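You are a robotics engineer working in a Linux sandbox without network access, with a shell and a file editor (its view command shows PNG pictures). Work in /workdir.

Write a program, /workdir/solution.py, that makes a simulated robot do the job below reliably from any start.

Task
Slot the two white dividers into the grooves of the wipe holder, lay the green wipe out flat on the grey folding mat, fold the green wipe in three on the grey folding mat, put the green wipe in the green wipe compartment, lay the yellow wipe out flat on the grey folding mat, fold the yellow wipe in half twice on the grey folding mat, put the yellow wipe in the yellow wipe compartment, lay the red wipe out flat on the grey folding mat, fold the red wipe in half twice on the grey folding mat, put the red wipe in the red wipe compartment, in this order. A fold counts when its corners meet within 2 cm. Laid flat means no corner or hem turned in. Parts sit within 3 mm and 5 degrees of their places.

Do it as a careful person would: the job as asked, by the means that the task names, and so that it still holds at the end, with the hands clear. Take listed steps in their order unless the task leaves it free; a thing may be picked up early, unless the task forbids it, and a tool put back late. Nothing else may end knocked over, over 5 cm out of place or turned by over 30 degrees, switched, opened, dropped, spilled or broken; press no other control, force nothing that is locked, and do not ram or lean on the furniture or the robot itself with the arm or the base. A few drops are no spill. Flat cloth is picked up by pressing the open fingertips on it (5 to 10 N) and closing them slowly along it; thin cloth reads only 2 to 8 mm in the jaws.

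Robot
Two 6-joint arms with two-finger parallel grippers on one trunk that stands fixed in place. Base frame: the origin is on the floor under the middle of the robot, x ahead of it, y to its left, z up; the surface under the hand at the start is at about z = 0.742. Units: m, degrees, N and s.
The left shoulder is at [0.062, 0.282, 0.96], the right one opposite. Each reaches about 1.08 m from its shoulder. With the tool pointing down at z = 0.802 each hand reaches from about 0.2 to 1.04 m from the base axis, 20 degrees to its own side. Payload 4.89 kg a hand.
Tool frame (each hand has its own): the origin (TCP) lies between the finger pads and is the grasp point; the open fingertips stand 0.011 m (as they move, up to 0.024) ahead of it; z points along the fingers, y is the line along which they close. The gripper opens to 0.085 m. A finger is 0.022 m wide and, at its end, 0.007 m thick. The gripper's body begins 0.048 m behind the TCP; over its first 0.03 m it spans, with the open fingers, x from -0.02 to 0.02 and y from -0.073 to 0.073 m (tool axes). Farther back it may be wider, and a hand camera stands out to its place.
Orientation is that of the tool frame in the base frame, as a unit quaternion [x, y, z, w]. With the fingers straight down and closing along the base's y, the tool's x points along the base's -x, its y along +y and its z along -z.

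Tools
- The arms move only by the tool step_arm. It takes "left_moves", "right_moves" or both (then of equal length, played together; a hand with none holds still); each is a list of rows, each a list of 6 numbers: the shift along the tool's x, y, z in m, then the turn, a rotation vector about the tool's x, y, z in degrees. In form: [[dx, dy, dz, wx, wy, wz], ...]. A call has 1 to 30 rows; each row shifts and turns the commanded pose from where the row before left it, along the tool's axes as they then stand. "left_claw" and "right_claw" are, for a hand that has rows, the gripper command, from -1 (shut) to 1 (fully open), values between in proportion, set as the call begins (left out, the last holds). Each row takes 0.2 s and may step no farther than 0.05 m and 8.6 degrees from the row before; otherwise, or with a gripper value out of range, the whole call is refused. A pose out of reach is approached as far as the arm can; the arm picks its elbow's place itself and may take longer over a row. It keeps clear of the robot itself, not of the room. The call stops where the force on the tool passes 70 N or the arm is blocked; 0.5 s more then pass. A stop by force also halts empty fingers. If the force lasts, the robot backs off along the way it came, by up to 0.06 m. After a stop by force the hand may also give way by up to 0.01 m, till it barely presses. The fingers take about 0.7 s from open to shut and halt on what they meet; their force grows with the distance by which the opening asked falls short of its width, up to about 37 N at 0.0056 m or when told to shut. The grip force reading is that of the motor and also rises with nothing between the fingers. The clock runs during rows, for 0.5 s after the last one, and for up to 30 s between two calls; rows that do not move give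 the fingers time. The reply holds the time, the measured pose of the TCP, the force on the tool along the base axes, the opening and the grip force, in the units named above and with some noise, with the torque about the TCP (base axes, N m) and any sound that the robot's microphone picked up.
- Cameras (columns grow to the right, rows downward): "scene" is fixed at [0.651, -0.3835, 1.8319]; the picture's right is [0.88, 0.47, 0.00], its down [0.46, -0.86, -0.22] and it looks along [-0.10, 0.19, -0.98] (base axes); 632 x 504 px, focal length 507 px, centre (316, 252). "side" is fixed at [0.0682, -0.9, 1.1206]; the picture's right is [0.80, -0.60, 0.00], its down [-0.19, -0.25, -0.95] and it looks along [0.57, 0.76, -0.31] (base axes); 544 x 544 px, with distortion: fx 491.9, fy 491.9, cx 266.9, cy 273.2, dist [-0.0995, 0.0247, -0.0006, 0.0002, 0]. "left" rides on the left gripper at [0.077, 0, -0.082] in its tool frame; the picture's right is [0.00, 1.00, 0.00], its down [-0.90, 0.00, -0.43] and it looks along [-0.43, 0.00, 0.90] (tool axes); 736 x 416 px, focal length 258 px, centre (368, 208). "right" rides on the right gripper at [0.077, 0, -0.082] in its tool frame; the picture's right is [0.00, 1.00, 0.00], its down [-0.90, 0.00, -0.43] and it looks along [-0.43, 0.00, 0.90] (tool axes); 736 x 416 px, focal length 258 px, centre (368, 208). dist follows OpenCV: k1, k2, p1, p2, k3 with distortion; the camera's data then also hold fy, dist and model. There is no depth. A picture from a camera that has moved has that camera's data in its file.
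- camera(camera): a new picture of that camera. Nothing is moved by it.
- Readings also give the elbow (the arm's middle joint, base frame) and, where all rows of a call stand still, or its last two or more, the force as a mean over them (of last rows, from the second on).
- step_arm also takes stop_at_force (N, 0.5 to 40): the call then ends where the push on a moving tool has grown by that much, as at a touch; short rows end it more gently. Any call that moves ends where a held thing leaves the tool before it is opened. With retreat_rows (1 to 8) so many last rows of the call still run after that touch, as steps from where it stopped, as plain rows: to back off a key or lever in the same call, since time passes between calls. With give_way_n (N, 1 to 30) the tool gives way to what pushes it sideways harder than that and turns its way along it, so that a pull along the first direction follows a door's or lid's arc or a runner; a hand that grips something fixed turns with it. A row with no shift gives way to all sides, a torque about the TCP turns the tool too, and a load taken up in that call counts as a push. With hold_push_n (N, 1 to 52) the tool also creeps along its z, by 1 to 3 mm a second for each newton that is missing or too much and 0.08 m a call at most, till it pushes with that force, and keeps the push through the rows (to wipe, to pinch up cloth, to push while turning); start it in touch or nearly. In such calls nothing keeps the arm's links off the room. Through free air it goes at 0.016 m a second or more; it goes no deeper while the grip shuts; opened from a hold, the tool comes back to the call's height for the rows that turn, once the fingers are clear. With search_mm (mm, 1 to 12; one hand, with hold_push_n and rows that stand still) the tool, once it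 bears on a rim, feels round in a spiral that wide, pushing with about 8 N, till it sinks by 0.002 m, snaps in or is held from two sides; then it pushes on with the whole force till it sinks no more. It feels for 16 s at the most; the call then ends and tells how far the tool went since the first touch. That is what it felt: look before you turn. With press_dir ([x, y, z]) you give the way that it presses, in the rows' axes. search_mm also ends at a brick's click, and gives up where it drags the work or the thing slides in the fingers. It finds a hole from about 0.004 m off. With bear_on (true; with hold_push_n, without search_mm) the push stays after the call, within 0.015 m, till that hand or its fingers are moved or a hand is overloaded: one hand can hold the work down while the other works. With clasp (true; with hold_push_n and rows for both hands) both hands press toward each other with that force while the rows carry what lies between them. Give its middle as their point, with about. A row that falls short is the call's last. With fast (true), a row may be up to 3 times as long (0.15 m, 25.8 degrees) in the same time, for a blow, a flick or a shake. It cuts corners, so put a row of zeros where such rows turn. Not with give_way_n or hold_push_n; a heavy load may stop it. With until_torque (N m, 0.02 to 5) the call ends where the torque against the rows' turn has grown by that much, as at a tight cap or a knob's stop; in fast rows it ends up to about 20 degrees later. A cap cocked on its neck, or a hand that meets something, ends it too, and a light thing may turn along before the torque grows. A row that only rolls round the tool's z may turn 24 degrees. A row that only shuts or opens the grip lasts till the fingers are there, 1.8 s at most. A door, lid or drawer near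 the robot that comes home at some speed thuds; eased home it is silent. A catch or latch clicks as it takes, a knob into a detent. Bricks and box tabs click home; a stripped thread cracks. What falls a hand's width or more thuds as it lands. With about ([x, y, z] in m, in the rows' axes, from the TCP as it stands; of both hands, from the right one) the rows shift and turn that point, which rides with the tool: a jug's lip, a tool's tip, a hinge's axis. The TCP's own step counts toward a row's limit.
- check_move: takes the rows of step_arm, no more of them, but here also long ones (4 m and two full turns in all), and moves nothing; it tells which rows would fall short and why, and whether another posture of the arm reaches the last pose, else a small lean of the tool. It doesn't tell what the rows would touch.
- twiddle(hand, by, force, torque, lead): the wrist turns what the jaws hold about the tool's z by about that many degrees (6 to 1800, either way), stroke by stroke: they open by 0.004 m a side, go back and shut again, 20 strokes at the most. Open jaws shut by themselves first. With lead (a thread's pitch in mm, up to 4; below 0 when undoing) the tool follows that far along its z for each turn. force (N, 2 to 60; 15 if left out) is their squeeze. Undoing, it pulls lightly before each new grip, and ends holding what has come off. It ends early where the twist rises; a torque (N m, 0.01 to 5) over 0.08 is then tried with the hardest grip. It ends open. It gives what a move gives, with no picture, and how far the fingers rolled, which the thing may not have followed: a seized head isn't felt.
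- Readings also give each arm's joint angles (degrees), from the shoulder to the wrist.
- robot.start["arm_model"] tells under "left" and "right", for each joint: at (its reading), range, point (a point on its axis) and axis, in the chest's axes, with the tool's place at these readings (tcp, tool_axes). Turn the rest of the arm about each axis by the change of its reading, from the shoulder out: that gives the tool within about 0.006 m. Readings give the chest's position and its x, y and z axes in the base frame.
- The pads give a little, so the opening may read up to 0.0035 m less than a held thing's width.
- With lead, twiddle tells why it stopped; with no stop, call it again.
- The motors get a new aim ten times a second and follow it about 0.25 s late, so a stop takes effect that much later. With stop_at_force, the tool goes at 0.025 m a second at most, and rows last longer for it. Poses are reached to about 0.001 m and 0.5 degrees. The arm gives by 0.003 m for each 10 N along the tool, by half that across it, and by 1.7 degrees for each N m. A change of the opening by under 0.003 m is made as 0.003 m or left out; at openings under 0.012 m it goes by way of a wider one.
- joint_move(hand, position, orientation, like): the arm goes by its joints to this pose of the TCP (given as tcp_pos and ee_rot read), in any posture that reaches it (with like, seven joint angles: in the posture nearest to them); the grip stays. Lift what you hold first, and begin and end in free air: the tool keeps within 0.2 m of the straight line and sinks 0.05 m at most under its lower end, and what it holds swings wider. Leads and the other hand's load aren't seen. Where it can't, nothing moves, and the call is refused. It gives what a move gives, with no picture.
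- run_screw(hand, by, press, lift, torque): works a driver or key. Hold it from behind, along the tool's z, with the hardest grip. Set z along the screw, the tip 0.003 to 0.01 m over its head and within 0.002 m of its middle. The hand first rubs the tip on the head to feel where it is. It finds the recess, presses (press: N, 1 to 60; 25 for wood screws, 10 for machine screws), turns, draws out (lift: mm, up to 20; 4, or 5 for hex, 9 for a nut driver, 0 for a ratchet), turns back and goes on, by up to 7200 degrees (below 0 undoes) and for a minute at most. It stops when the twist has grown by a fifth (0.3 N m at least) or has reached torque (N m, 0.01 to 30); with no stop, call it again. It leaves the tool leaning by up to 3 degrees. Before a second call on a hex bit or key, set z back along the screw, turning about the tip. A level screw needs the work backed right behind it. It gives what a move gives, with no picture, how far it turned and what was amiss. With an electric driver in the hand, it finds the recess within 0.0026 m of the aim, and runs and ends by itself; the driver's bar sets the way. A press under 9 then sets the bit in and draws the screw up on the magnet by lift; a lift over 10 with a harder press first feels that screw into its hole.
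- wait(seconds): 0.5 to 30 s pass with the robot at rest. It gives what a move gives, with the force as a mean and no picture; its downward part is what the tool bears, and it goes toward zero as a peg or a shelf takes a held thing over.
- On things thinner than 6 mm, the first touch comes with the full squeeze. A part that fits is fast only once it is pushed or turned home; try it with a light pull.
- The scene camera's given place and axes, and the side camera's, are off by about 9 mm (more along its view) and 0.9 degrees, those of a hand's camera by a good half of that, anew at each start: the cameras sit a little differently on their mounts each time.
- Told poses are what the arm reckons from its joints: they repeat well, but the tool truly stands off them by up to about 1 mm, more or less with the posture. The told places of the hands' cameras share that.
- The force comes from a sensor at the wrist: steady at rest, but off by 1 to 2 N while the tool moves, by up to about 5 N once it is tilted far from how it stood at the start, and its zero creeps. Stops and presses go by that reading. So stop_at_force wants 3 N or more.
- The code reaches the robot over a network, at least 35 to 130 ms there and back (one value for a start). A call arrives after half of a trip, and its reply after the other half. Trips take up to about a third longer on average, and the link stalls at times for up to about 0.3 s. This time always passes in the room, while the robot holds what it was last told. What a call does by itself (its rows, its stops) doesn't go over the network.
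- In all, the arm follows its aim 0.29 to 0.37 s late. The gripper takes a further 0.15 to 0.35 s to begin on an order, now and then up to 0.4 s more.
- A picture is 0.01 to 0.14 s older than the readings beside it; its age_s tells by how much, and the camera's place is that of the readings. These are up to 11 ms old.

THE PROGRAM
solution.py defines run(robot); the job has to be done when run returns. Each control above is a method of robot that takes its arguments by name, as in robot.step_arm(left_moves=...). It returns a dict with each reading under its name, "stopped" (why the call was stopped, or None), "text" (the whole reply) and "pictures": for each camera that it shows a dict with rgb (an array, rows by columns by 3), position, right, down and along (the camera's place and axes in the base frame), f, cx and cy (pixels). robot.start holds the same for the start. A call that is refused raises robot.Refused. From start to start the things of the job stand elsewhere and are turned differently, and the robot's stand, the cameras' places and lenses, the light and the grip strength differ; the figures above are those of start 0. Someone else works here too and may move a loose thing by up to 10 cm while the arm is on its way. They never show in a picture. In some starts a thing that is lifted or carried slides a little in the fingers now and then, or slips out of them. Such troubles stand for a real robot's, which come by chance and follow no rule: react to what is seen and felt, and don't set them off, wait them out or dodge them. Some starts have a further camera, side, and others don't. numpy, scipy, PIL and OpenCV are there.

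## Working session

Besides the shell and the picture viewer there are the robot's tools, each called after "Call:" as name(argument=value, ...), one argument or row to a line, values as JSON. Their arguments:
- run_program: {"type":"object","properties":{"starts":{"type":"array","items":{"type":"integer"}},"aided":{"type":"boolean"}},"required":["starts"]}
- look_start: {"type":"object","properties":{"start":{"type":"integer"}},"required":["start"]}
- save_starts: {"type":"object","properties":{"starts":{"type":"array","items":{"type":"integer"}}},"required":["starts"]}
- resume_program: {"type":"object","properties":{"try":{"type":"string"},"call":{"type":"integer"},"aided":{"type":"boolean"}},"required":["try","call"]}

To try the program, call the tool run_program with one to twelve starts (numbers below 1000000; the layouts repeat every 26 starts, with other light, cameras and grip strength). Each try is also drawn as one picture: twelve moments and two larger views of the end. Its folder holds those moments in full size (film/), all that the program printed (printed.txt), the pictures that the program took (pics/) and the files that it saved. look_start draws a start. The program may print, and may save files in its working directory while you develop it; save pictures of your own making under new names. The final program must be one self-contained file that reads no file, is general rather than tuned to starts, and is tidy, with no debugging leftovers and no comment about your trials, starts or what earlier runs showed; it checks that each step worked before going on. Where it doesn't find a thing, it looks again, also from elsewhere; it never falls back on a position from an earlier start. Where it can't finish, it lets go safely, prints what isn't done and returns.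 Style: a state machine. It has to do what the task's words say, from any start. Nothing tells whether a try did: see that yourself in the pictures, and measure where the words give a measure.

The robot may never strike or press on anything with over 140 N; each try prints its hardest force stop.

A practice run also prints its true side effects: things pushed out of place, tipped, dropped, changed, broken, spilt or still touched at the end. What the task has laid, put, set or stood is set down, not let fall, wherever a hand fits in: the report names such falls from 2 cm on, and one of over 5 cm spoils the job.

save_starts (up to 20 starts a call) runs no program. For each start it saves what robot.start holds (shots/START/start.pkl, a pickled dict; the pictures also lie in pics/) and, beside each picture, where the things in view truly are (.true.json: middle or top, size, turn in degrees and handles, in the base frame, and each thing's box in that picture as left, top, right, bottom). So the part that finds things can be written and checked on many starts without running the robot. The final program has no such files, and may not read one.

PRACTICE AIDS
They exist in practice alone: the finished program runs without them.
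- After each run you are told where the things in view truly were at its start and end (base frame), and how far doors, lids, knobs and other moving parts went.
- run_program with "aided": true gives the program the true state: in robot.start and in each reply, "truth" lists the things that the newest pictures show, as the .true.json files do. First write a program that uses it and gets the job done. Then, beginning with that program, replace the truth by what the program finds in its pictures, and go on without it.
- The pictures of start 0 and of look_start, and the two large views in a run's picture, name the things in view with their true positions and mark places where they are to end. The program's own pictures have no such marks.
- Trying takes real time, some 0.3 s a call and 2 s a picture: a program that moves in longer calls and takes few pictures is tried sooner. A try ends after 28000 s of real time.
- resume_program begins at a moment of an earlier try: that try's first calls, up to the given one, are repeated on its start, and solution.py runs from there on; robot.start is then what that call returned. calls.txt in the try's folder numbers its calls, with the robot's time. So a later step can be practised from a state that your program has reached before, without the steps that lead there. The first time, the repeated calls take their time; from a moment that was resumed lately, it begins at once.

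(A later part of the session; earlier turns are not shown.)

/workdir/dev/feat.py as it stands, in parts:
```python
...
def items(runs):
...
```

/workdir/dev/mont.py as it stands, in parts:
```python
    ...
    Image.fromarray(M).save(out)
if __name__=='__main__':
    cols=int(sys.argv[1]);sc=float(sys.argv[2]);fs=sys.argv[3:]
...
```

```bash
cd /workdir; cat > dev/rp3.py <<'E'
import pickle,numpy as np,sys
np.set_printoptions(precision=0,suppress=True,linewidth=200)
R=pickle.load(open('tmp/story137.pkl','rb'))
f=lambda a:' '.join('%3.0f'%x for x in 1000*np.ravel(a))
print('--- h checks')
for d,S in R.items():
    T=[p for p in S if p['kind']!='.']
    for i,p in enumerate(T):
        if p['kind']=='h' and 'excess' in p:
            nx=T[i+1]['kind'] if i+1<len(T) else '-'
            c=p['corners']; over=p['side']-(c[1,0]+0.19)
            print(d[-3:],p['call'],p['fcol'][0],'ex',f(p['excess']),'| bl',f(p['blunt']),'| dent',f(p['dent']),'| sb',f(p['setback']),'ov',f(over),'' if p['sq'] else 'NSQ','' if p['whole'] else 'CUT','->',nx)
print('--- open not flat')
for d,S in R.items():
    for p in S:
        if p.get('open') and not (p['flat'] and p['over'].max()<0.004 and p['sq']):
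            print(d[-3:],p['call'],p['col'][0],'sd',f(p['sides']),'| ms',f(p['miss']),'| dent',f(p['dent']),'| sk',f(p['skew']),'| ov',f(p['over']),'' if p['sq'] else 'NSQ')
E
python dev/rp3.py; for s in 520 530 534 540 526; do echo == $s; sort runs/137_start$s/printed.txt | uniq -c | sort -rn | head -8; done
```

```text
--- h checks
520 228 y ex  13   3   5   7 | bl   3  13  -4  16 | dent   1   2   0   2 | sb  12 ov  13   -> I
520 300 y ex   6  11   4   2 | bl  -0   5  -1  16 | dent   2   1   1   2 | sb   0 ov  22   -> q
520 420 y ex   2   6   3  -1 | bl   1   4  -4  16 | dent   1   1   2   1 | sb  20 ov  20   -> I
520 489 y ex  12   5   2   6 | bl   1   7  -1  17 | dent   2   1   0   1 | sb   0 ov  16   -> q
520 802 y ex  19   0   6   3 | bl   7   7  -2  12 | dent   2   1   4   1 | sb  20 ov  20   -> I
520 941 y ex  12   6   5   7 | bl   3   9  -1  18 | dent   1   1   0   1 | sb  14 ov  18   -> q
520 1062 r ex  11   8   1   0 | bl  15   4  -2  13 | dent   2   1   0   1 | sb   0 ov  21   -> h
520 1075 r ex   8   9   1  -1 | bl  16   5  -2  13 | dent   2   1   0   2 | sb   0 ov  21   -> h
520 1088 r ex   7   9   2  -1 | bl  17   5  -2  13 | dent   2   1   0   2 | sb   0 ov  21   -> q
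520 1185 r ex   7   5   5   3 | bl   3   7  -2  16 | dent   3   1   3   2 | sb   0 ov  16   -> q
520 1289 r ex   9   5   3   6 | bl   4   9   0  17 | dent   2   1   1   1 | sb   6 ov  20   -> h
520 1302 r ex   7   3   2   7 | bl   5   9  -0  16 | dent   3   2   1   1 | sb   6 ov  19   -> q
520 1439 r ex   6   7   4   5 | bl   3   5  -0  19 | dent   1   1   1   2 | sb   5 ov  20   -> q
524 584 y ex   6  -3   1   3 | bl   8   5  -2  13 | dent   2   1   2   2 | sb  14 ov  24   -> h
524 597 y ex   4  -2   1   3 | bl  10   5  -2  14 | dent   2   1   2   2 | sb  14 ov  24   -> q
524 797 y ex   6  -3   2   5 | bl   6   8  -3  15 | dent   3   1   1   1 | sb   6 ov  23   -> q
524 880 y ex  -2   3   4   2 | bl   8   4   1  16 | dent   1   1   2   1 | sb   0 ov  25   -> h
524 893 y ex  -3   4   2   3 | bl   9   5   1  17 | dent   1   1   1   2 | sb   0 ov  25   -> q
524 1070 y ex   2   1   3   4 | bl   7   9  -1  16 | dent   1   2   2   1 | sb   0 ov  22   -> q
524 1154 r ex   0   0   0   4 | bl   2   5  -1  14 | dent   1   1   1   2 | sb   0 ov  24   -> q
526 226 y ex  -6   0  -3  13 | bl   4   8   3  10 | dent   1   4   3   1 | sb   0 ov  26   -> I
526 296 y ex   2   4   1  -1 | bl   6   2  -1  14 | dent   1   1   0   1 | sb   2 ov  24   -> h
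526 309 y ex  -0   3   1  -2 | bl  10   2  -0  14 | dent   0   0   1   3 | sb   2 ov  24   -> h
526 322 y ex   0   3   1  -2 | bl  11   2  -1  13 | dent   2   0   0   2 | sb   2 ov  24   -> I
526 420 y ex  13   3  -3  16 | bl   8  12  -1  10 | dent   1   8   3   2 | sb   0 ov  20   -> I
526 522 y ex  -3   2   5  -0 | bl   5   7   0  15 | dent   2   1   3   1 | sb   0 ov  21   -> q
526 606 r ex  -0   4   4  -1 | bl   5   5   1  16 | dent   1   0   2   1 | sb   0 ov  21   -> q
528 223 y ex   3   2  -0   1 | bl   7   4  -1  16 | dent   1   2   1   1 | sb   7 ov  24   -> q
528 321 y ex   9   9  -1  13 | bl   0  10   2  14 | dent   2   1   7   3 | sb   0 ov  22   -> I
528 411 y ex  -3  -2  -4   8 | bl   6   6   1   6 | dent   2   3   1   1 | sb   0 ov  28   -> q
528 515 r ex  -3   3   4   4 | bl   5   4  -0  16 | dent   0   1   1   1 | sb   0 ov  23   -> q
530 613 y ex   1   2   4   5 | bl   4   6  -1  15 | dent   1   2   1   3 | sb   0 ov  15   -> q
530 735 y ex   7   4  -1   4 | bl   2  10  -2  15 | dent   1   1   1   2 | sb  14 ov  11   -> I
532 214 y ex  -8  14  -2  17 | bl   2   7   5   9 | dent   1   4   3   1 | sb   0 ov  25   -> I
532 266 y ex   7   6   8   2 | bl  10  11  -2  17 | dent   1   2   1   3 | sb   0 ov  20   -> I
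532 341 y ex  -3   4   2  -1 | bl   6   3   1  17 | dent   1   1   2   2 | sb   0 ov  24   -> q
532 443 r ex  -3   9   4  -1 | bl   1   5  -1  15 | dent   1   0   3   2 | sb  23 ov  22   -> I
532 531 r ex  -4   8   5  -2 | bl   1   5  -2  18 | dent   1   1   1   1 | sb   0 ov  23   -> q
532 616 r ex -12   4   3  -3 | bl   3   3  -0  11 | dent   1   1   0   2 | sb   0 ov  29   -> q
534 275 y ex  11   6   5   3 | bl   6  14   5  18 | dent   1   2   2   2 | sb  10 ov   8   -> I
534 364 y ex  -1   3   3   0 | bl   6   4  -1  16 | dent   1   1   0   2 | sb   5 ov  22   -> q
534 450 y ex   1   2  -0   2 | bl   5   5  -0  15 | dent   2   1   0   2 | sb   1 ov  21   -> q
534 702 y ex   1  -2   2   2 | bl   3   6  -2  12 | dent   3   1   1   3 | sb  38 ov  22   -> I
534 831 y ex   8  -2  -2   6 | bl  11   7   1  18 | dent   6   2   1   1 | sb   0 ov  27   -> q
536 348 y ex  -2   1   1   0 | bl   5   3  -0  14 | dent   1   1   0   1 | sb   0 ov  24   -> q
536 449 r ex   0   7   3  -1 | bl   8   4   1  16 | dent   1   0   2   1 | sb   0 ov  19   -> q
536 586 r ex  -7  -2   4   1 | bl   2   2  -0  11 | dent   2   1   1   2 | sb   0 ov  28   -> q
536 668 r ex   4  -0   1   1 | bl   3   7  -0  12 | dent   2   1   4   2 | sb   0 ov  19   -> q
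536 787 r ex   2   2   5  10 | bl   4   7  -0  17 | dent   3   1   4   2 | sb   0 ov  18   -> q
536 886 r ex   1   2   7   8 | bl   7   9  -2  19 | dent   1   6   2   2 | sb   0 ov  16   -> q
536 965 r ex  11   3   1   0 | bl   5   6   6  14 | dent   2   2   1   1 | sb   0 ov  16   -> h
536 978 r ex   9   2   1   0 | bl   5   7   6  13 | dent   2   2   1   1 | sb   0 ov  15   -> q
536 1095 r ex   3  -0   4   2 | bl   8   6  -3  12 | dent   2   2   1   2 | sb  12 ov  16   -> q
536 1288 r ex   6   3   2  -1 | bl   5   6   1  13 | dent   2   1   4   1 | sb   0 ov  13   -> h
536 1301 r ex   7   1   2  -1 | bl   5   6   1  12 | dent   2   1   3   1 | sb   0 ov  13   -> q
538 313 y ex  -4   4   3   0 | bl   3   5  -1  16 | dent   1   1   2   2 | sb   0 ov  23   -> q
538 426 r ex  -5   7   4   0 | bl   5   4   2  17 | dent   1   1   2   4 | sb   0 ov  22   -> q
540 249 y ex  -0   3   1   2 | bl   2   6  -2  16 | dent   1   0   1   1 | sb   0 ov  22   -> q
540 351 y ex  -4   3   1   1 | bl   5   6  -1  14 | dent   2   1   3   2 | sb   0 ov  26   -> q
540 452 r ex   4  -5   5  -2 | bl   4  10  -1  11 | dent   3   1   4   1 | sb   4 ov  22   -> I
540 523 r ex   8   0   2   6 | bl   3  10  -3  12 | dent   1   2   1   4 | sb   4 ov  19   -> I
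540 633 r ex   0  -1   1  -2 | bl   2   4  -0  17 | dent   1   0   2   2 | sb   0 ov  26   -> h
540 646 r ex  -3  -3   1  -2 | bl   4   5  -1  18 | dent   2   1   2   1 | sb   0 ov  26   -> h
540 659 r ex  -4  -1   1  -2 | bl   2   4  -1  18 | dent   1   0   2   1 | sb   0 ov  26   -> I
540 807 r ex   0  -1   1   1 | bl   7   5   1  14 | dent   2   2   1   1 | sb   0 ov  25   -> h
540 820 r ex  -2   1   1   1 | bl   8   6   1  14 | dent   1   3   1   2 | sb   0 ov  24   -> h
540 833 r ex  -2  -1   0   1 | bl   7   6   1  13 | dent   3   1   2   1 | sb   0 ov  24   -> I
540 1072 r ex  10  -2   0   1 | bl   7   6  -4  15 | dent   2   1   3   1 | sb  38 ov  20   -> I
542 406 y ex  -1   3   3   4 | bl   4   4  11  18 | dent   1   1   1   1 | sb   0 ov  24   -> I
542 496 y ex   1  -1   5   2 | bl   7   5  -0  17 | dent   1   1   1   3 | sb   0 ov  27   -> q
542 596 r ex  -2   4   3   6 | bl   2   5   0  18 | dent   2   1   1   1 | sb   0 ov  24   -> q
--- open not flat
520 124 g sd 283 262 268 280 | ms   7   3   3   4 | dent   1   1   3   1 | sk   6 | ov -26 -34 
520 747 y sd 281 270 263 273 | ms  15   2   7  -2 | dent   1   1   5   3 | sk   3 | ov  -5 -28 
520 752 y sd 283 270 265 277 | ms  15   1   7  -5 | dent   0   0   5   1 | sk   8 | ov  -5 -23 
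520 909 y sd 284 264 276 283 | ms  11   4  -1  14 | dent   0   1   2   2 | sk   6 | ov   5 -32 
520 1268 r sd 281 280 278 274 | ms  23   2   4   4 | dent   1   1   4   4 | sk   5 | ov -23 -33 
520 1369 r sd 280 281 278 276 | ms  12   3  15   1 | dent   2   2   2   1 | sk   6 | ov -23 -44 
520 1377 r sd 279 281 280 274 | ms  19   2   5   0 | dent   1   1   2   1 | sk   8 | ov   0 -14 
520 1394 r sd 282 273 277 280 | ms  14   2   7   1 | dent   1   1   1   0 | sk   3 | ov -12 -20 
520 1399 r sd 274 276 278 268 | ms  19   2   8   0 | dent   1   1   1   2 | sk   4 | ov  23  -0 
520 1418 r sd 282 276 276 276 | ms  17   4   4   3 | dent   0   1   2   1 | sk   7 | ov -12 -38 
520 1516 r sd 281 283 273 276 | ms  21   7  11   0 | dent   1   2   1   1 | sk   3 | ov -23 -43 
520 1524 r sd 280 274 276 281 | ms   5   4   1  17 | dent   1   0   2   1 | sk   6 | ov  -1 -13 
520 1540 r sd 281 275 276 280 | ms  17   4  10   1 | dent   1   1   3   1 | sk   2 | ov -11 -34 
520 1545 r sd 280 275 276 279 | ms  15   5   7   3 | dent   2   1   2   2 | sk   2 | ov  21  -3 
520 1564 r sd 282 276 278 282 | ms  16   5  12   2 | dent   1   0   2   1 | sk   5 | ov -18 -35 
520 1572 r sd 280 278 278 279 | ms  14   5   7   3 | dent   1   1   1   2 | sk   1 | ov  14  -5 
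520 1589 r sd 281 275 279 276 | ms  14   3   7   1 | dent   1   1   2   2 | sk   0 | ov -14 -32 
520 1594 r sd 280 271 279 277 | ms  24   2   8   2 | dent   1   0   2   2 | sk   1 | ov  12   4 
520 1678 r sd 279 278 272 275 | ms  22   4  10  -4 | dent   2   1   3   2 | sk   5 | ov -12 -31 
520 1683 r sd 282 275 273 272 | ms  17   3  10  -2 | dent   1   1   1   3 | sk   7 | ov  -8 -14 
520 1702 r sd 281 276 277 281 | ms  16   3  10   1 | dent   0   1   1   2 | sk   1 | ov  -2 -23 
524 200 g sd 281 265 276 270 | ms   3  14  -0  19 | dent   3   2   2   3 | sk   7 | ov -19 -29 
524 208 g sd 280 258 275 273 | ms   3   8   1  16 | dent   2   1   3   4 | sk   7 | ov   8   2 
524 227 g sd 275 281 280 278 | ms   2   3   2  15 | dent   0   1   2   6 | sk  13 | ov -17 -26 
524 232 g sd 275 279 274 277 | ms   4   4   4  20 | dent   1   1   1   4 | sk   5 | ov  14  15 
524 249 g sd 279 279 275 274 | ms  23   4   7  -1 | dent   2   1   4   1 | sk   4 | ov -10 -27 
524 254 g sd 270 278 277 266 | ms  13   3   6  -2 | dent   4   0   3   5 | sk   6 | ov  10  18 
524 271 g sd 279 279 279 281 | ms  23   3   7  -0 | dent   2   1   2   1 | sk   1 | ov  -1 -28 
524 276 g sd 277 279 277 281 | ms  16   2   6   0 | dent   1   1   2   6 | sk   4 | ov -13 -20 
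524 759 y sd 268 269 278 287 | ms  21   1   8   3 | dent   5   3   1   5 | sk  15 | ov  -6 -36 
524 764 y sd 271 270 277 286 | ms  12   1   8   2 | dent   5   2   1   2 | sk  19 | ov  -5 -37 
524 940 y sd 269 276 278 280 | ms  11   6  13  23 | dent   1   3   1   2 | sk  11 | ov  -3 -10 
524 951 y sd 280 280 277 280 | ms   8   5   3  11 | dent   1   1   2   1 | sk   5 | ov  -8  27 
524 970 y sd 285 278 268 283 | ms   7   6  -2  12 | dent   0   1   1   1 | sk  12 | ov -26 -35 
524 989 y sd 282 284 281 265 | ms  13   6   8   2 | dent   1   1   2   1 | sk  17 | ov   5 -32 
526 193 y sd 285 283 262 276 | ms  10   1   3   4 | dent   1   2   2   2 | sk  12 | ov -25 -26 
528 177 y sd 277 263 274 275 | ms   3   6   6  -1 | dent   1   1   4   1 | sk  21 | ov -24 -40 
530 127 g sd 273 271 257 258 | ms   8   5  38   4 | dent   2  14   5   2 | sk   8 | ov  -0  -0 
530 144 g sd 279 284 279 268 | ms   3  12   3   6 | dent   2   1   2   1 | sk  10 | ov -23 -26 
530 429 g sd 280 276 258 279 | ms   7   5  -4   2 | dent   1   2   1   1 | sk  18 | ov -11 -26 
530 448 g sd 268 273 271 276 | ms   5   1   4   6 | dent   2  10   1   3 | sk   2 | ov -10 -15 
530 581 y sd 280 267 262 280 | ms   5   1   1   1 | dent   2   3   1   1 | sk   5 | ov  -9 -30 
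530 792 y sd 276 270 274 273 | ms   4  11   0  32 | dent   3   1   3   9 | sk   8 | ov -23  -2 
534 331 y sd 282 272 276 277 | ms   5   8   1   5 | dent   1   1   2   1 | sk   3 | ov   6 -31 
534 429 y sd 279 281 279 281 | ms  15   4   8   3 | dent   1   1   1   2 | sk   3 | ov -11 -34 
534 667 y sd 267 276 276 284 | ms  13   2   7   4 | dent   1   5   1   1 | sk  10 | ov -14   4 
534 756 y sd 275 264 280 282 | ms   7  -0   4  15 | dent   3   2   1   2 | sk   1 | ov -20 -24 
534 761 y sd 274 264 281 283 | ms   7  -0   3  13 | dent   3   2   1   2 | sk   3 | ov -20 -22 
534 780 y sd 276 266 282 285 | ms   8   0   0  12 | dent   4   2   0   1 | sk  16 | ov -15 -19 
534 799 y sd 283 278 268 281 | ms  11   7   8  -1 | dent   1   6   2   0 | sk  12 | ov -22 -39 
534 938 y sd 283 275 267 279 | ms  11  13   3  13 | dent   1   2   2   6 | sk   7 | ov -12 -33 
536 306 y sd 280 264 279 289 | ms   4   5  -1  22 | dent   1   1   2   1 | sk  14 | ov -21 -25 
536 327 y sd 285 281 281 279 | ms  18   4   3   0 | dent   1   0   1   0 | sk   9 | ov -24 -30 
536 853 r sd 251 274 275 275 | ms   3   6   7   5 | dent   1   2   1   1 | sk  37 | ov  -9 -33 
536 1063 r sd 281 267 276 281 | ms   6   3   7   5 | dent   1   1   4   1 | sk  11 | ov -12 -14 
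540 490 r sd 267 273 282 280 | ms   5  -1   8   3 | dent   1   2   1   3 | sk   9 | ov  -7 -31 
540 600 r sd 266 278 282 279 | ms   6  -1   3   4 | dent   1   3   1   1 | sk  15 | ov  -1 -21 
540 744 r sd 276 278 264 278 | ms  14   1  -1   7 | dent   1   4   1   3 | sk   9 | ov -15 -15 
540 749 r sd 274 276 279 277 | ms  25   1   1   8 | dent   1   1   1   2 | sk   5 | ov  21 -25 
540 786 r sd 275 265 275 280 | ms   4  20  -0   1 | dent   1   4   3   1 | sk  12 | ov   1 -29 
540 1034 r sd 274 266 263 282 | ms   4   7   5  19 | dent   2   3   1   4 | sk  11 | ov   0 -31 
540 1129 r sd 278 267 278 283 | ms  11  -2  12  10 | dent   1   1   6   1 | sk   7 | ov -22 -24 
540 1148 r sd 284 278 262 275 | ms  12   2  15   7 | dent   0   4   1   1 | sk  13 | ov -13   2 
540 1173 r sd 275 275 275 263 | ms   6  12   2   4 | dent   5   1   3   1 | sk  22 | ov -16 -31 
542 168 g sd 266 275 259 272 | ms   7   5   5   6 | dent   1   6   1   3 | sk   9 | ov -18 -34 
542 374 y sd 265 269 263 279 | ms   6   7   3   2 | dent   2   1   1   1 | sk  14 | ov -13 -20 
== 520
      8 check fold: the fold is not true
      4 spread: the pinch did not catch the wipe
      1 the yellow wipe does not lie well in its compartment
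      1 spread: the wipe slipped from the fingers
      1 spread: the wipe has been moved
      1 Not done: the red wipe
== 530
     12 spread: the wipe slipped from the fingers
      6 letting go: the wipe slipped from the fingers
      4 draw out: the wipe slipped from the fingers
      3 check fold: the fold is not true
      2 spread: the pinch did not catch the wipe
      1 the yellow wipe does not lie well in its compartment
      1 the green wipe does not lie well in its compartment
      1 spread: the wipe has been moved
== 534
      4 check fold: the fold is not true
      1 the yellow wipe does not lie well in its compartment
      1 slot divider: the divider slipped from the fingers
      1 Not done: the yellow wipe, the red wipe
== 540
      3 check fold: the fold is not true
      2 take corner: the fingers did not catch the corner
      1 the yellow wipe does not lie well in its compartment
      1 Not done: the red wipe
== 526
      2 check fold: the fold is not true
      1 take corner: the fingers did not catch the corner
      1 Done.
```

```bash
cd /workdir; cat dev/mont.py; cat runs/137_start522/printed.txt | head -30; cat > dev/v1.py <<'E'
import pickle,cv2,numpy as np,sys,glob
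R=pickle.load(open('tmp/story137.pkl','rb'))
def tile(files,out,cols,crop=None,scale=1.0):
    I=[]
    for f in files:
        im=cv2.imread(f)
        if crop: im=im[crop]
        im=cv2.resize(im,None,fx=scale,fy=scale,interpolation=cv2.INTER_AREA if scale<1 else cv2.INTER_CUBIC)
        cv2.putText(im,f.split('/')[-1][:-4],(4,14),0,0.45,(255,255,255),2); cv2.putText(im,f.split('/')[-1][:-4],(4,14),0,0.45,(0,0,0),1); I.append(im)
    h=max(i.shape[0] for i in I); w=max(i.shape[1] for i in I)
    I=[np.pad(i,((0,h-i.shape[0]),(0,w-i.shape[1]),(0,0))) for i in I]
    while len(I)%cols: I.append(np.zeros_like(I[0]))
    cv2.imwrite(out,np.vstack([np.hstack(I[k:k+cols]) for k in range(0,len(I),cols)]))
if __name__=='__main__':
    S=R['/workdir/runs/137_start520']
    F=[p['f'] for p in S if p['kind']=='I' and p['call'] in (1369,1377,1394,1399,1418,1439,1516,1524,1540,1545,1564,1572)]
    tile(F,'tmp/a.png',4,(slice(70,330),slice(240,500)),1.4)
    S=R['/workdir/runs/137_start530']
    F=[p['f'] for p in S if p['kind']=='I'][-20:]
    tile(F,'tmp/b.png',5,(slice(40,380),slice(180,560)),0.75)
    S=R['/workdir/runs/137_start522']
    F=[p['f'] for p in S][4:16]
    tile(F,'tmp/c.png',3,None,0.7)
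E
python dev/v1.py
```

```text
import sys,glob,pickle,numpy as np,cv2
from PIL import Image
def montage(ims,cols,out,labels=None,scale=1.0):
    H=max(i.shape[0] for i in ims);W=max(i.shape[1] for i in ims)
    rows=(len(ims)+cols-1)//cols
    M=np.zeros((rows*H,cols*W,3),np.uint8)
    for k,i in enumerate(ims):
        i=np.ascontiguousarray(i).copy()
        if labels: cv2.putText(i,str(labels[k]),(4,16),0,0.55,(255,255,255),2)
        M[k//cols*H:k//cols*H+i.shape[0],k%cols*W:k%cols*W+i.shape[1]]=i
    if scale!=1: M=cv2.resize(M,None,fx=scale,fy=scale,interpolation=cv2.INTER_AREA if scale<1 else cv2.INTER_CUBIC)
    Image.fromarray(M).save(out)
if __name__=='__main__':
    cols=int(sys.argv[1]);sc=float(sys.argv[2]);fs=sys.argv[3:]
    ims=[pickle.load(open(f,'rb'))['pic']['rgb'] if f.endswith('pkl') else np.array(Image.open(f).convert('RGB')) for f in fs]
    montage(ims,cols,'/workdir/tmp/v.png',[f.split('/')[-1][:-4] for f in fs],sc)
slot divider: the divider slipped from the fingers
take divider: no standing divider was found
take divider: no standing divider was found
take divider: no standing divider was found
take divider: no standing divider was found
take divider: no standing divider was found
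take divider: no standing divider was found
take divider: no standing divider was found
Not done: divider 2, the green wipe, the yellow wipe, the red wipe
```

View /workdir/tmp/a.png

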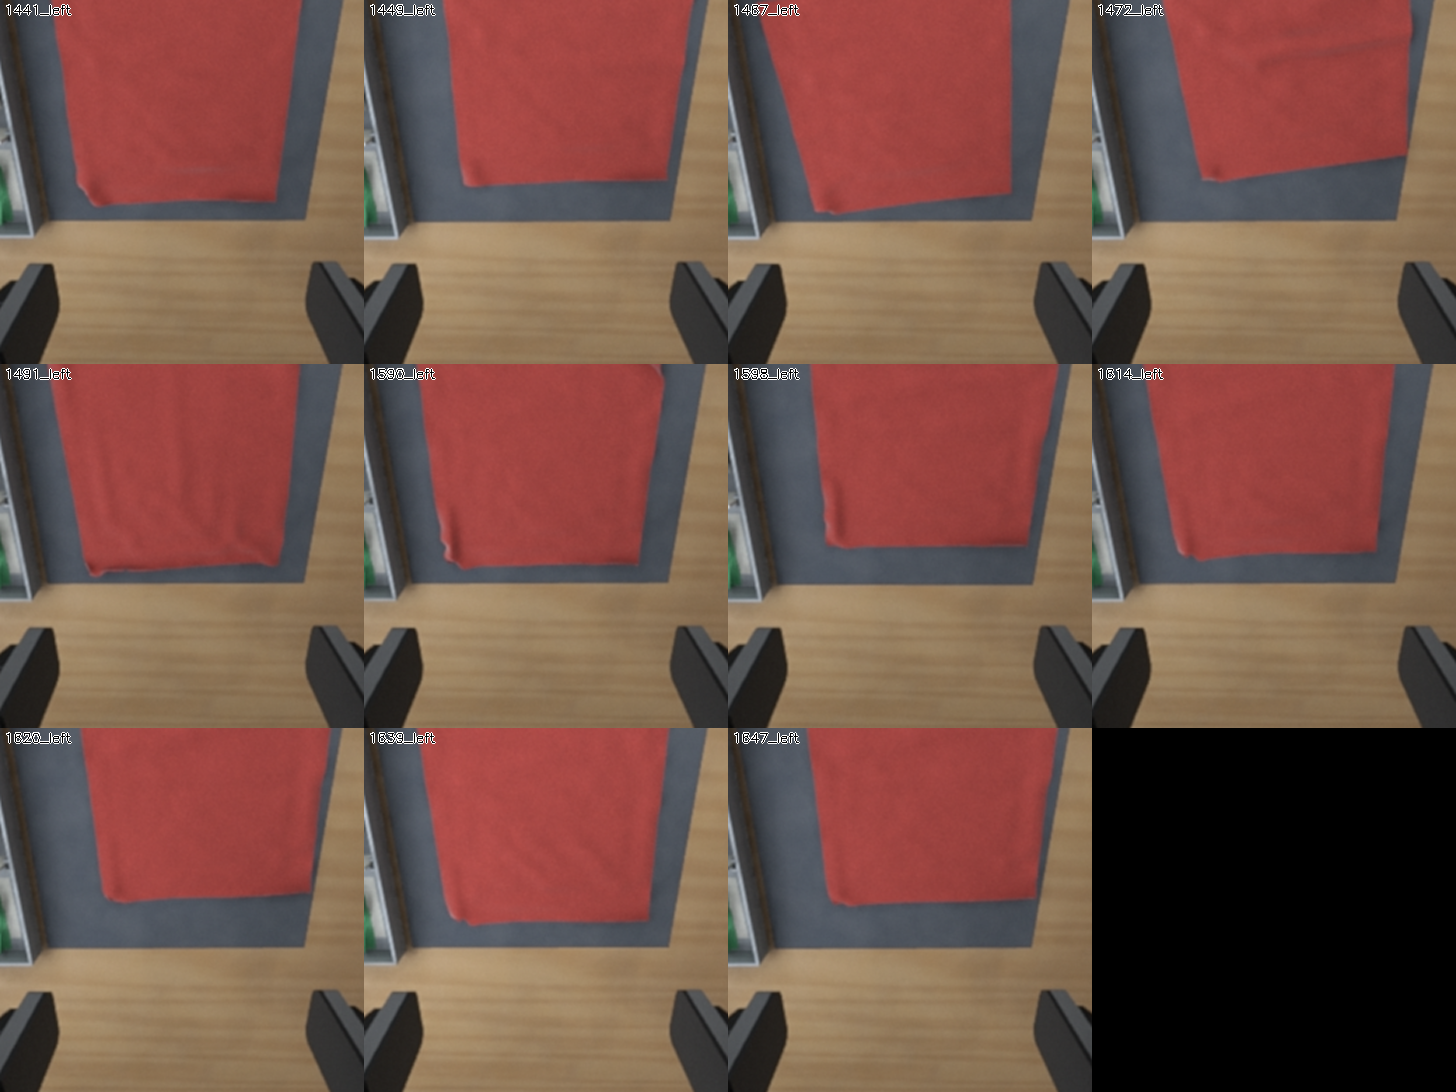

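View /workdir/tmp/b.png

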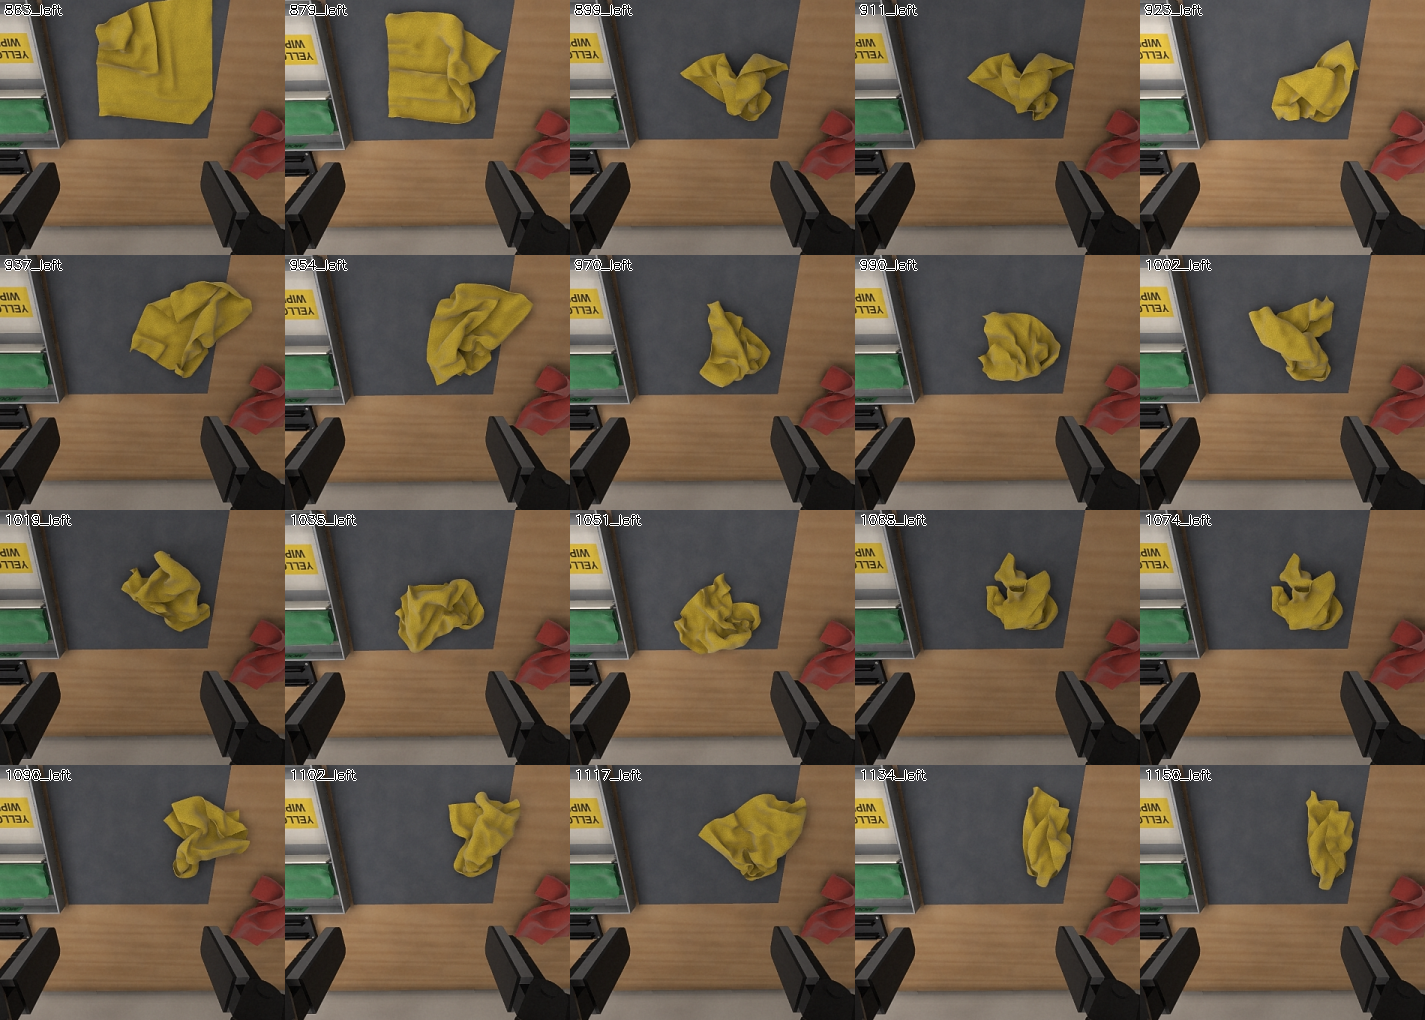

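View /workdir/tmp/c.png

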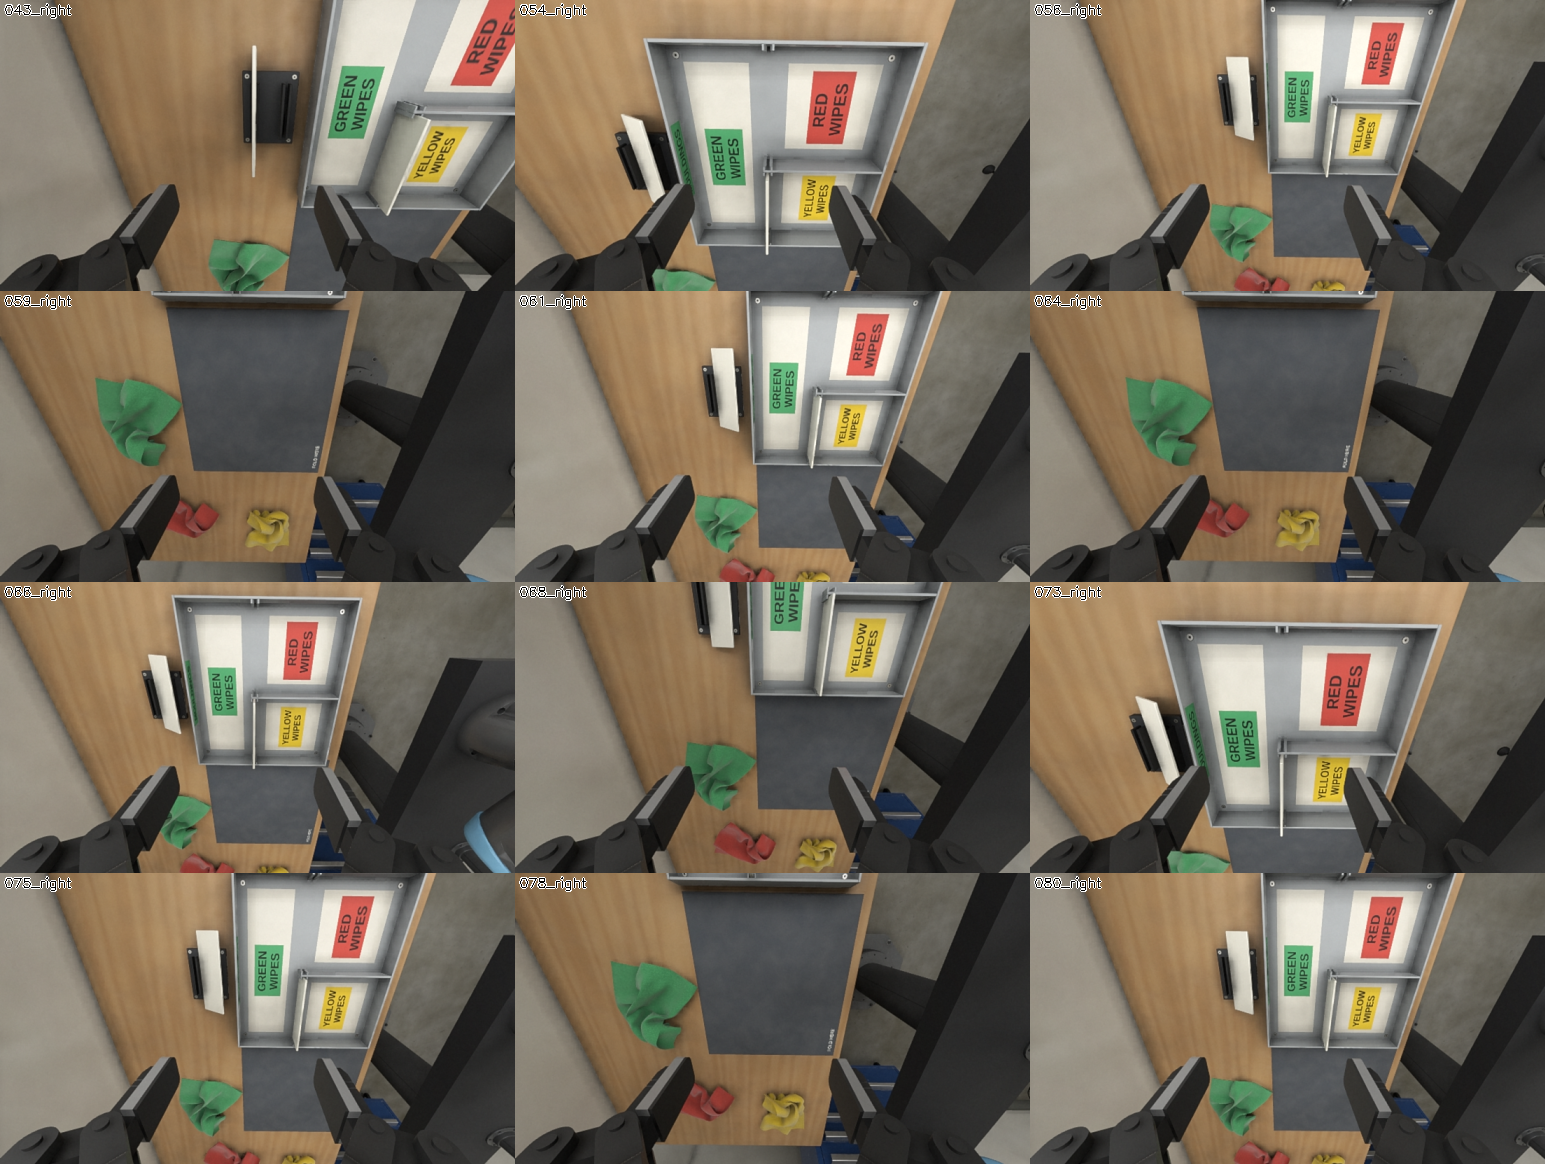

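```bash
cd /workdir; sed -n 770,900p runs/137_start530/calls.txt | awk '{printf "%s %s %s | ", $1,$2,substr($3,1,4)} END{print ""}'; cat runs/137_start530/printed.txt | head -40; head -5 runs/137_start530/calls.txt; cat src/b_motion.py
```

```text
770 1308.4 s | 771 1310.2 s | 772 1313.0 s | 773 1313.8 s | 774 1315.7 s | 775 1315.8 s | 776 1316.0 s | 777 1319.3 s | 778 1319.3 s | 779 1320.4 s | 780 1321.7 s | 781 1323.2 s | 782 1324.7 s | 783 1326.3 s | 784 1327.2 s | 785 1330.9 s | 786 1332.1 s | 787 1336.4 s | 788 1338.1 s | 789 1340.8 s | 790 1341.6 s | 791 1343.5 s | 792 1343.6 s | 793 1347.4 s | 794 1350.3 s | 795 1352.1 s | 796 1354.0 s | 797 1357.2 s | 798 1358.1 s | 799 1359.8 s | 800 1359.8 s | 801 1360.0 s | 802 1363.6 s | 803 1363.7 s | 804 1364.8 s | 805 1366.0 s | 806 1367.5 s | 807 1369.0 s | 808 1370.5 s | 809 1371.4 s | 810 1373.9 s | 811 1375.6 s | 812 1376.6 s | 813 1379.7 s | 814 1381.1 s | 815 1383.8 s | 816 1383.8 s | 817 1384.0 s | 818 1386.9 s | 819 1386.9 s | 820 1388.0 s | 821 1389.3 s | 822 1390.8 s | 823 1392.3 s | 824 1393.8 s | 825 1394.7 s | 826 1397.4 s | 827 1398.9 s | 828 1400.0 s | 829 1402.6 s | 830 1405.3 s | 831 1409.6 s | 832 1411.3 s | 833 1414.0 s | 834 1414.8 s | 835 1416.5 s | 836 1416.5 s | 837 1418.9 s | 838 1419.0 s | 839 1420.2 s | 840 1421.5 s | 841 1423.2 s | 842 1424.7 s | 843 1426.3 s | 844 1427.9 s | 845 1429.4 s | 846 1431.7 s | 847 1431.7 s | 848 1434.5 s | 849 1434.6 s | 850 1435.7 s | 851 1436.9 s | 852 1438.4 s | 853 1439.9 s | 854 1441.4 s | 855 1442.3 s | 856 1444.6 s | 857 1446.1 s | 858 1449.0 s | 859 1449.0 s | 860 1449.2 s | 861 1453.5 s | 862 1453.6 s | 863 1455.6 s | 864 1456.8 s | 865 1458.3 s | 866 1459.8 s | 867 1461.3 s | 868 1462.2 s | 869 1464.9 s | 870 1466.3 s | 871 1468.0 s | 872 1471.1 s | 873 1471.1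 s | 874 1471.3 s | 875 1474.6 s | 876 1474.6 s | 877 1475.7 s | 878 1477.0 s | 879 1478.5 s | 880 1480.3 s | 881 1481.8 s | 882 1482.7 s | 883 1484.0 s | 884 1485.5 s | 885 1486.6 s | 886 1489.9 s | 887 1491.9 s | 888 1494.9 s | 889 1495.0 s | 890 1495.1 s | 891 1498.2 s | 892 1498.2 s | 893 1499.3 s | 894 1500.6 s | 895 1502.1 s | 896 1503.8 s | 897 1505.4 s | 898 1506.3 s | 899 1507.6 s | 900 1508.8 s | 
the green wipe does not lie well in its compartment
check fold: the fold is not true
check fold: the fold is not true
spread: the pinch did not catch the wipe
the yellow wipe does not lie well in its compartment
check fold: the fold is not true
spread: the wipe slipped from the fingers
letting go: the wipe slipped from the fingers
spread: the wipe slipped from the fingers
draw out: the wipe slipped from the fingers
draw out: the wipe slipped from the fingers
spread: the wipe slipped from the fingers
spread: the wipe slipped from the fingers
letting go: the wipe slipped from the fingers
spread: the wipe slipped from the fingers
spread: a hand was held up on its way
draw out: the wipe slipped from the fingers
spread: the wipe slipped from the fingers
spread: the wipe slipped from the fingers
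letting go: the wipe slipped from the fingers
spread: the wipe slipped from the fingers
letting go: the wipe slipped from the fingers
spread: the wipe slipped from the fingers
spread: the wipe has been moved
spread: the wipe slipped from the fingers
draw out: the wipe slipped from the fingers
spread: the wipe slipped from the fingers
letting go: the wipe slipped from the fingers
spread: the wipe slipped from the fingers
letting go: the wipe slipped from the fingers
spread: the pinch did not catch the wipe
Not done: the yellow wipe, the red wipe
1 1.7 s step_arm
2 1.7 s camera
3 4.1 s step_arm
4 4.2 s camera
5 4.2 s camera

# ---------------------------------------------------------------- arms

FULL_OPENING = 0.085
TIP = 0.024                 # fingertips ahead of the TCP with the jaws nearly shut
FINGER = 0.007              # thickness of a fingertip
TOOL_LENGTH = 0.242         # wrist centre to TCP
WRIST_LINK = 0.100
WRIST_OFFSET = 0.134        # wrist centre beside the plane of the arm
ARM_SPAN = 0.812            # upper arm and forearm, almost stretched
MOST_ROLL = 172.0           # of the last joint


@dataclass(frozen=True)
class Pose:
    """A TCP pose. The hand camera faces along `yaw`; `lean` is the horizontal
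    direction in which the fingers point, its length their angle from the vertical."""
    pos: np.ndarray
    yaw: float = 0.0
    lean: tuple = (0.0, 0.0)

    @property
    def axes(self):
        tilt = Rotation.from_rotvec([self.lean[1], -self.lean[0], 0.0], degrees=True)
        turn = Rotation.from_euler("z", self.yaw, degrees=True)
        return (tilt * turn).as_matrix() @ np.diag([-1.0, 1.0, -1.0])

    @property
    def tip(self):
        return self.pos + TIP * self.axes[:, 2]

    @staticmethod
    def with_tip(tip, yaw=0.0, lean=(0.0, 0.0)):
        pose = Pose(np.asarray(tip, float), yaw, tuple(lean))
        return pose.shifted(-TIP * pose.axes[:, 2])

    @staticmethod
    def from_axes(pos, axes, near_yaw):
        z = axes[:, 2]
        lean = unit(z[:2]) * np.degrees(np.arccos(np.clip(-z[2], -1, 1)))
        turn = Pose(pos, 0.0, lean).axes.T @ axes
        yaw = -np.degrees(np.arctan2(turn[1, 0], turn[0, 0]))
        return Pose(np.array(pos, float), near_yaw + wrap(yaw - near_yaw), tuple(lean))

    def shifted(self, by):
        return replace(self, pos=self.pos + np.asarray(by, float))

    def raised(self, by):
        return self.shifted(by * UP)

    def at_height(self, z):
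        return replace(self, pos=at(self.pos, z))

    def blend(self, other, t):
        lean = (1 - t) * np.asarray(self.lean) + t * np.asarray(other.lean)
        return Pose((1 - t) * self.pos + t * other.pos, (1 - t) * self.yaw + t * other.yaw, tuple(lean))

    def angle_to(self, other):
        halves = [self.blend(other, t).axes for t in (0.0, 0.05, 0.95, 1.0)]
        return float(max(20 * np.degrees(Rotation.from_matrix(a.T @ b).magnitude()) for a, b in (halves[:2], halves[2:])))


def eased(poses, rows):
    if rows == 1:
        return poses
    table = np.array([[*p.pos, p.yaw, *p.lean] for p in poses])
    table = np.pad(table, ((rows - 1, rows - 1), (0, 0)), mode="edge")
    means = np.lib.stride_tricks.sliding_window_view(table, rows, axis=0).mean(axis=-1)
    return [Pose(m[:3], m[3], tuple(m[4:])) for m in means]


def claw_for(opening):
    return float(np.clip(2 * opening / FULL_OPENING - 1, -1, 1))


class Arms:
    """Turns paths of poses into step_arm calls and keeps track of the commanded poses."""

    def __init__(self, robot):
        self.robot = robot
        self.reading = robot.start
        chest = np.array(robot.start["chest position"])
        self.shoulder = {h: chest + robot.start["arm_model"][h]["point"][0] for h in HANDS}
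        self.aim = {h: self.measured(h) for h in HANDS}

    def measured(self, hand):
        axes = Rotation.from_quat(self.reading[hand + "_ee_rot"]).as_matrix()
        joints = self.reading[hand + "_joint angles"]
        return Pose.from_axes(self.reading[hand + "_tcp_pos"], axes, SIDE[hand] * (joints[-1] - joints[0]))

    def opening(self, hand):
        return self.reading[hand + "_opening"]

    def force(self, hand):
        return np.array(self.reading.get(hand + "_mean force", self.reading[hand + "_force"]))

    def posture(self, hand, pose):
        """The distance from the shoulder to the end of the forearm, and the angle of the last joint."""
        x, _, z = pose.axes.T
        centre = pose.pos - TOOL_LENGTH * z
        out = (centre - self.shoulder[hand])[:2]
        azimuth = heading(out) + SIDE[hand] * np.degrees(np.arcsin(min(1.0, WRIST_OFFSET / np.linalg.norm(out))))
        normal = at(perp(toward(azimuth)), 0.0)
        link = unit(np.cross(z, normal))
        forearm_end = centre - WRIST_LINK * link + SIDE[hand] * WRIST_OFFSET * normal
        roll, upright_roll = np.degrees(np.arctan2(np.cross(link, x) @ z, -link @ x)), pose.yaw - azimuth
        return dist(forearm_end, self.shoulder[hand]), upright_roll + wrap(roll - upright_roll)

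    def spare_reach(self, hand, pose):
        """How far the pose is inside the arm's reach (m); below zero it is out of reach."""
        span, roll = self.posture(hand, pose)
        return min(ARM_SPAN - span, span - 0.17, (MOST_ROLL - abs(roll)) / 100)

    def within_reach(self, hand, pose, level=False, spare=0.012):
        """The pose, leaned outward about the fingertips as far as the reach asks for.
        With `level` it leans only about the closing line, so both fingertips stay equally high."""
        out = unit((pose.pos - self.shoulder[hand])[:2])
        if level:
            out = toward(pose.yaw) * np.sign(out @ toward(pose.yaw))
        tries = [Pose.with_tip(pose.tip, pose.yaw, np.asarray(pose.lean) + angle * out) for angle in range(0, 46, 3)]
        fitting = [p for p in tries if self.spare_reach(hand, p) >= spare]
        return fitting[0] if fitting else max(tries, key=lambda p: self.spare_reach(hand, p))

    def move(self, paths, step=0.048, opening=None, rest=0, ease=1, **options):
        """Leads one or both hands through their poses; returns why it was stopped, or None.
        `ease` spreads each change of speed over so many rows, which keeps a hanging cloth from swinging."""
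        paths = {h: [p] if isinstance(p, Pose) else list(p) for h, p in paths.items()}
        turn_step = 24.0 if options.get("fast") else 8.3
        poses = {h: [self.aim[h]] for h in paths}
        for goals in zip(*paths.values()):
            legs = [(h, poses[h][-1], goal) for h, goal in zip(paths, goals)]
            count = max(max(dist(a.pos, b.pos) / step, a.angle_to(b) / turn_step) for _, a, b in legs)
            count = max(1, int(np.ceil(count)))
            for h, a, b in legs:
                poses[h] += [a.blend(b, k / count) for k in range(1, count + 1)]
        for h in paths:
            poses[h] = eased(poses[h], ease) + [poses[h][-1]] * rest
        total = len(next(iter(poses.values()))) - 1
        for first in range(0, total, 30):
            part = {h: poses[h][first:first + 31] for h in paths}
            call = {h + "_moves": [self._row(a, b) for a, b in zip(p, p[1:])] for h, p in part.items()}
            if opening is not None:
                call.update({h + "_claw": claw_for(opening) for h in paths})
            t_real, t_sim = time.time(), self.reading["t"]  #DBG
            self.reading = self.robot.step_arm(**call, **options)
            dbg_move(self, part, t_real, t_sim, options)  #DBG
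            for h in paths:
                self._track(h, part[h][-1], pressing=bool(options.keys() & {"hold_push_n", "stop_at_force"}))
            if self.reading["stopped"]:
                return self.reading["stopped"]
        return None

    def would_meet(self, goals):
        """Whether the arms would be in each other's way with the hands at these poses."""
        if len(goals) < 2:
            return False
        over = {h: self.within_reach(h, goal.raised(0.1)) for h, goal in goals.items()}
        paths = {h: [self.aim[h].blend(over[h], t) for t in (0.0, 0.25, 0.5, 0.75, 1.0)] + [goals[h]] for h in goals}
        reply = self.robot.check_move(**{h + "_moves": [self._row(a, b) for a, b in zip(p, p[1:])] for h, p in paths.items()})
        log('CHECK', reply['text'][:200])  #DBG
        return "other arm" in reply["text"]

    def swing(self, hand, pose):
        """Takes a hand to the pose by its joints, into the posture that the arm had at the start."""
        self.reading = self.robot.joint_move(hand=hand, position=pose.pos.tolist(), like=list(self.robot.start[hand + "_joint angles"]),
                                             orientation=Rotation.from_matrix(pose.axes).as_quat().tolist())
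        self.aim[hand] = self.measured(hand)

    def grip(self, hands, opening, rest=0, **options):
        return self.move({h: self.aim[h] for h in hands}, opening=opening, rest=rest, **options)

    def _track(self, hand, wanted, pressing):
        """Where the arm did not get to its aim, the robot goes on from where the tool stands."""
        actual = self.measured(hand)
        if pressing:
            along = actual.axes[:, 2]
            actual = actual.shifted(0.0003 * max(0.0, -self.force(hand) @ along) * along)
        arrived = dist(actual.pos, wanted.pos) < 0.0012 and actual.angle_to(wanted) < 0.7
        self.aim[hand] = wanted if arrived else actual

    @staticmethod
    def _row(a, b):
        shift = a.axes.T @ (b.pos - a.pos)
        turn = Rotation.from_matrix(a.axes.T @ b.axes).as_rotvec(degrees=True)
        return [round(float(v), 6) for v in (*shift, *turn)]
```

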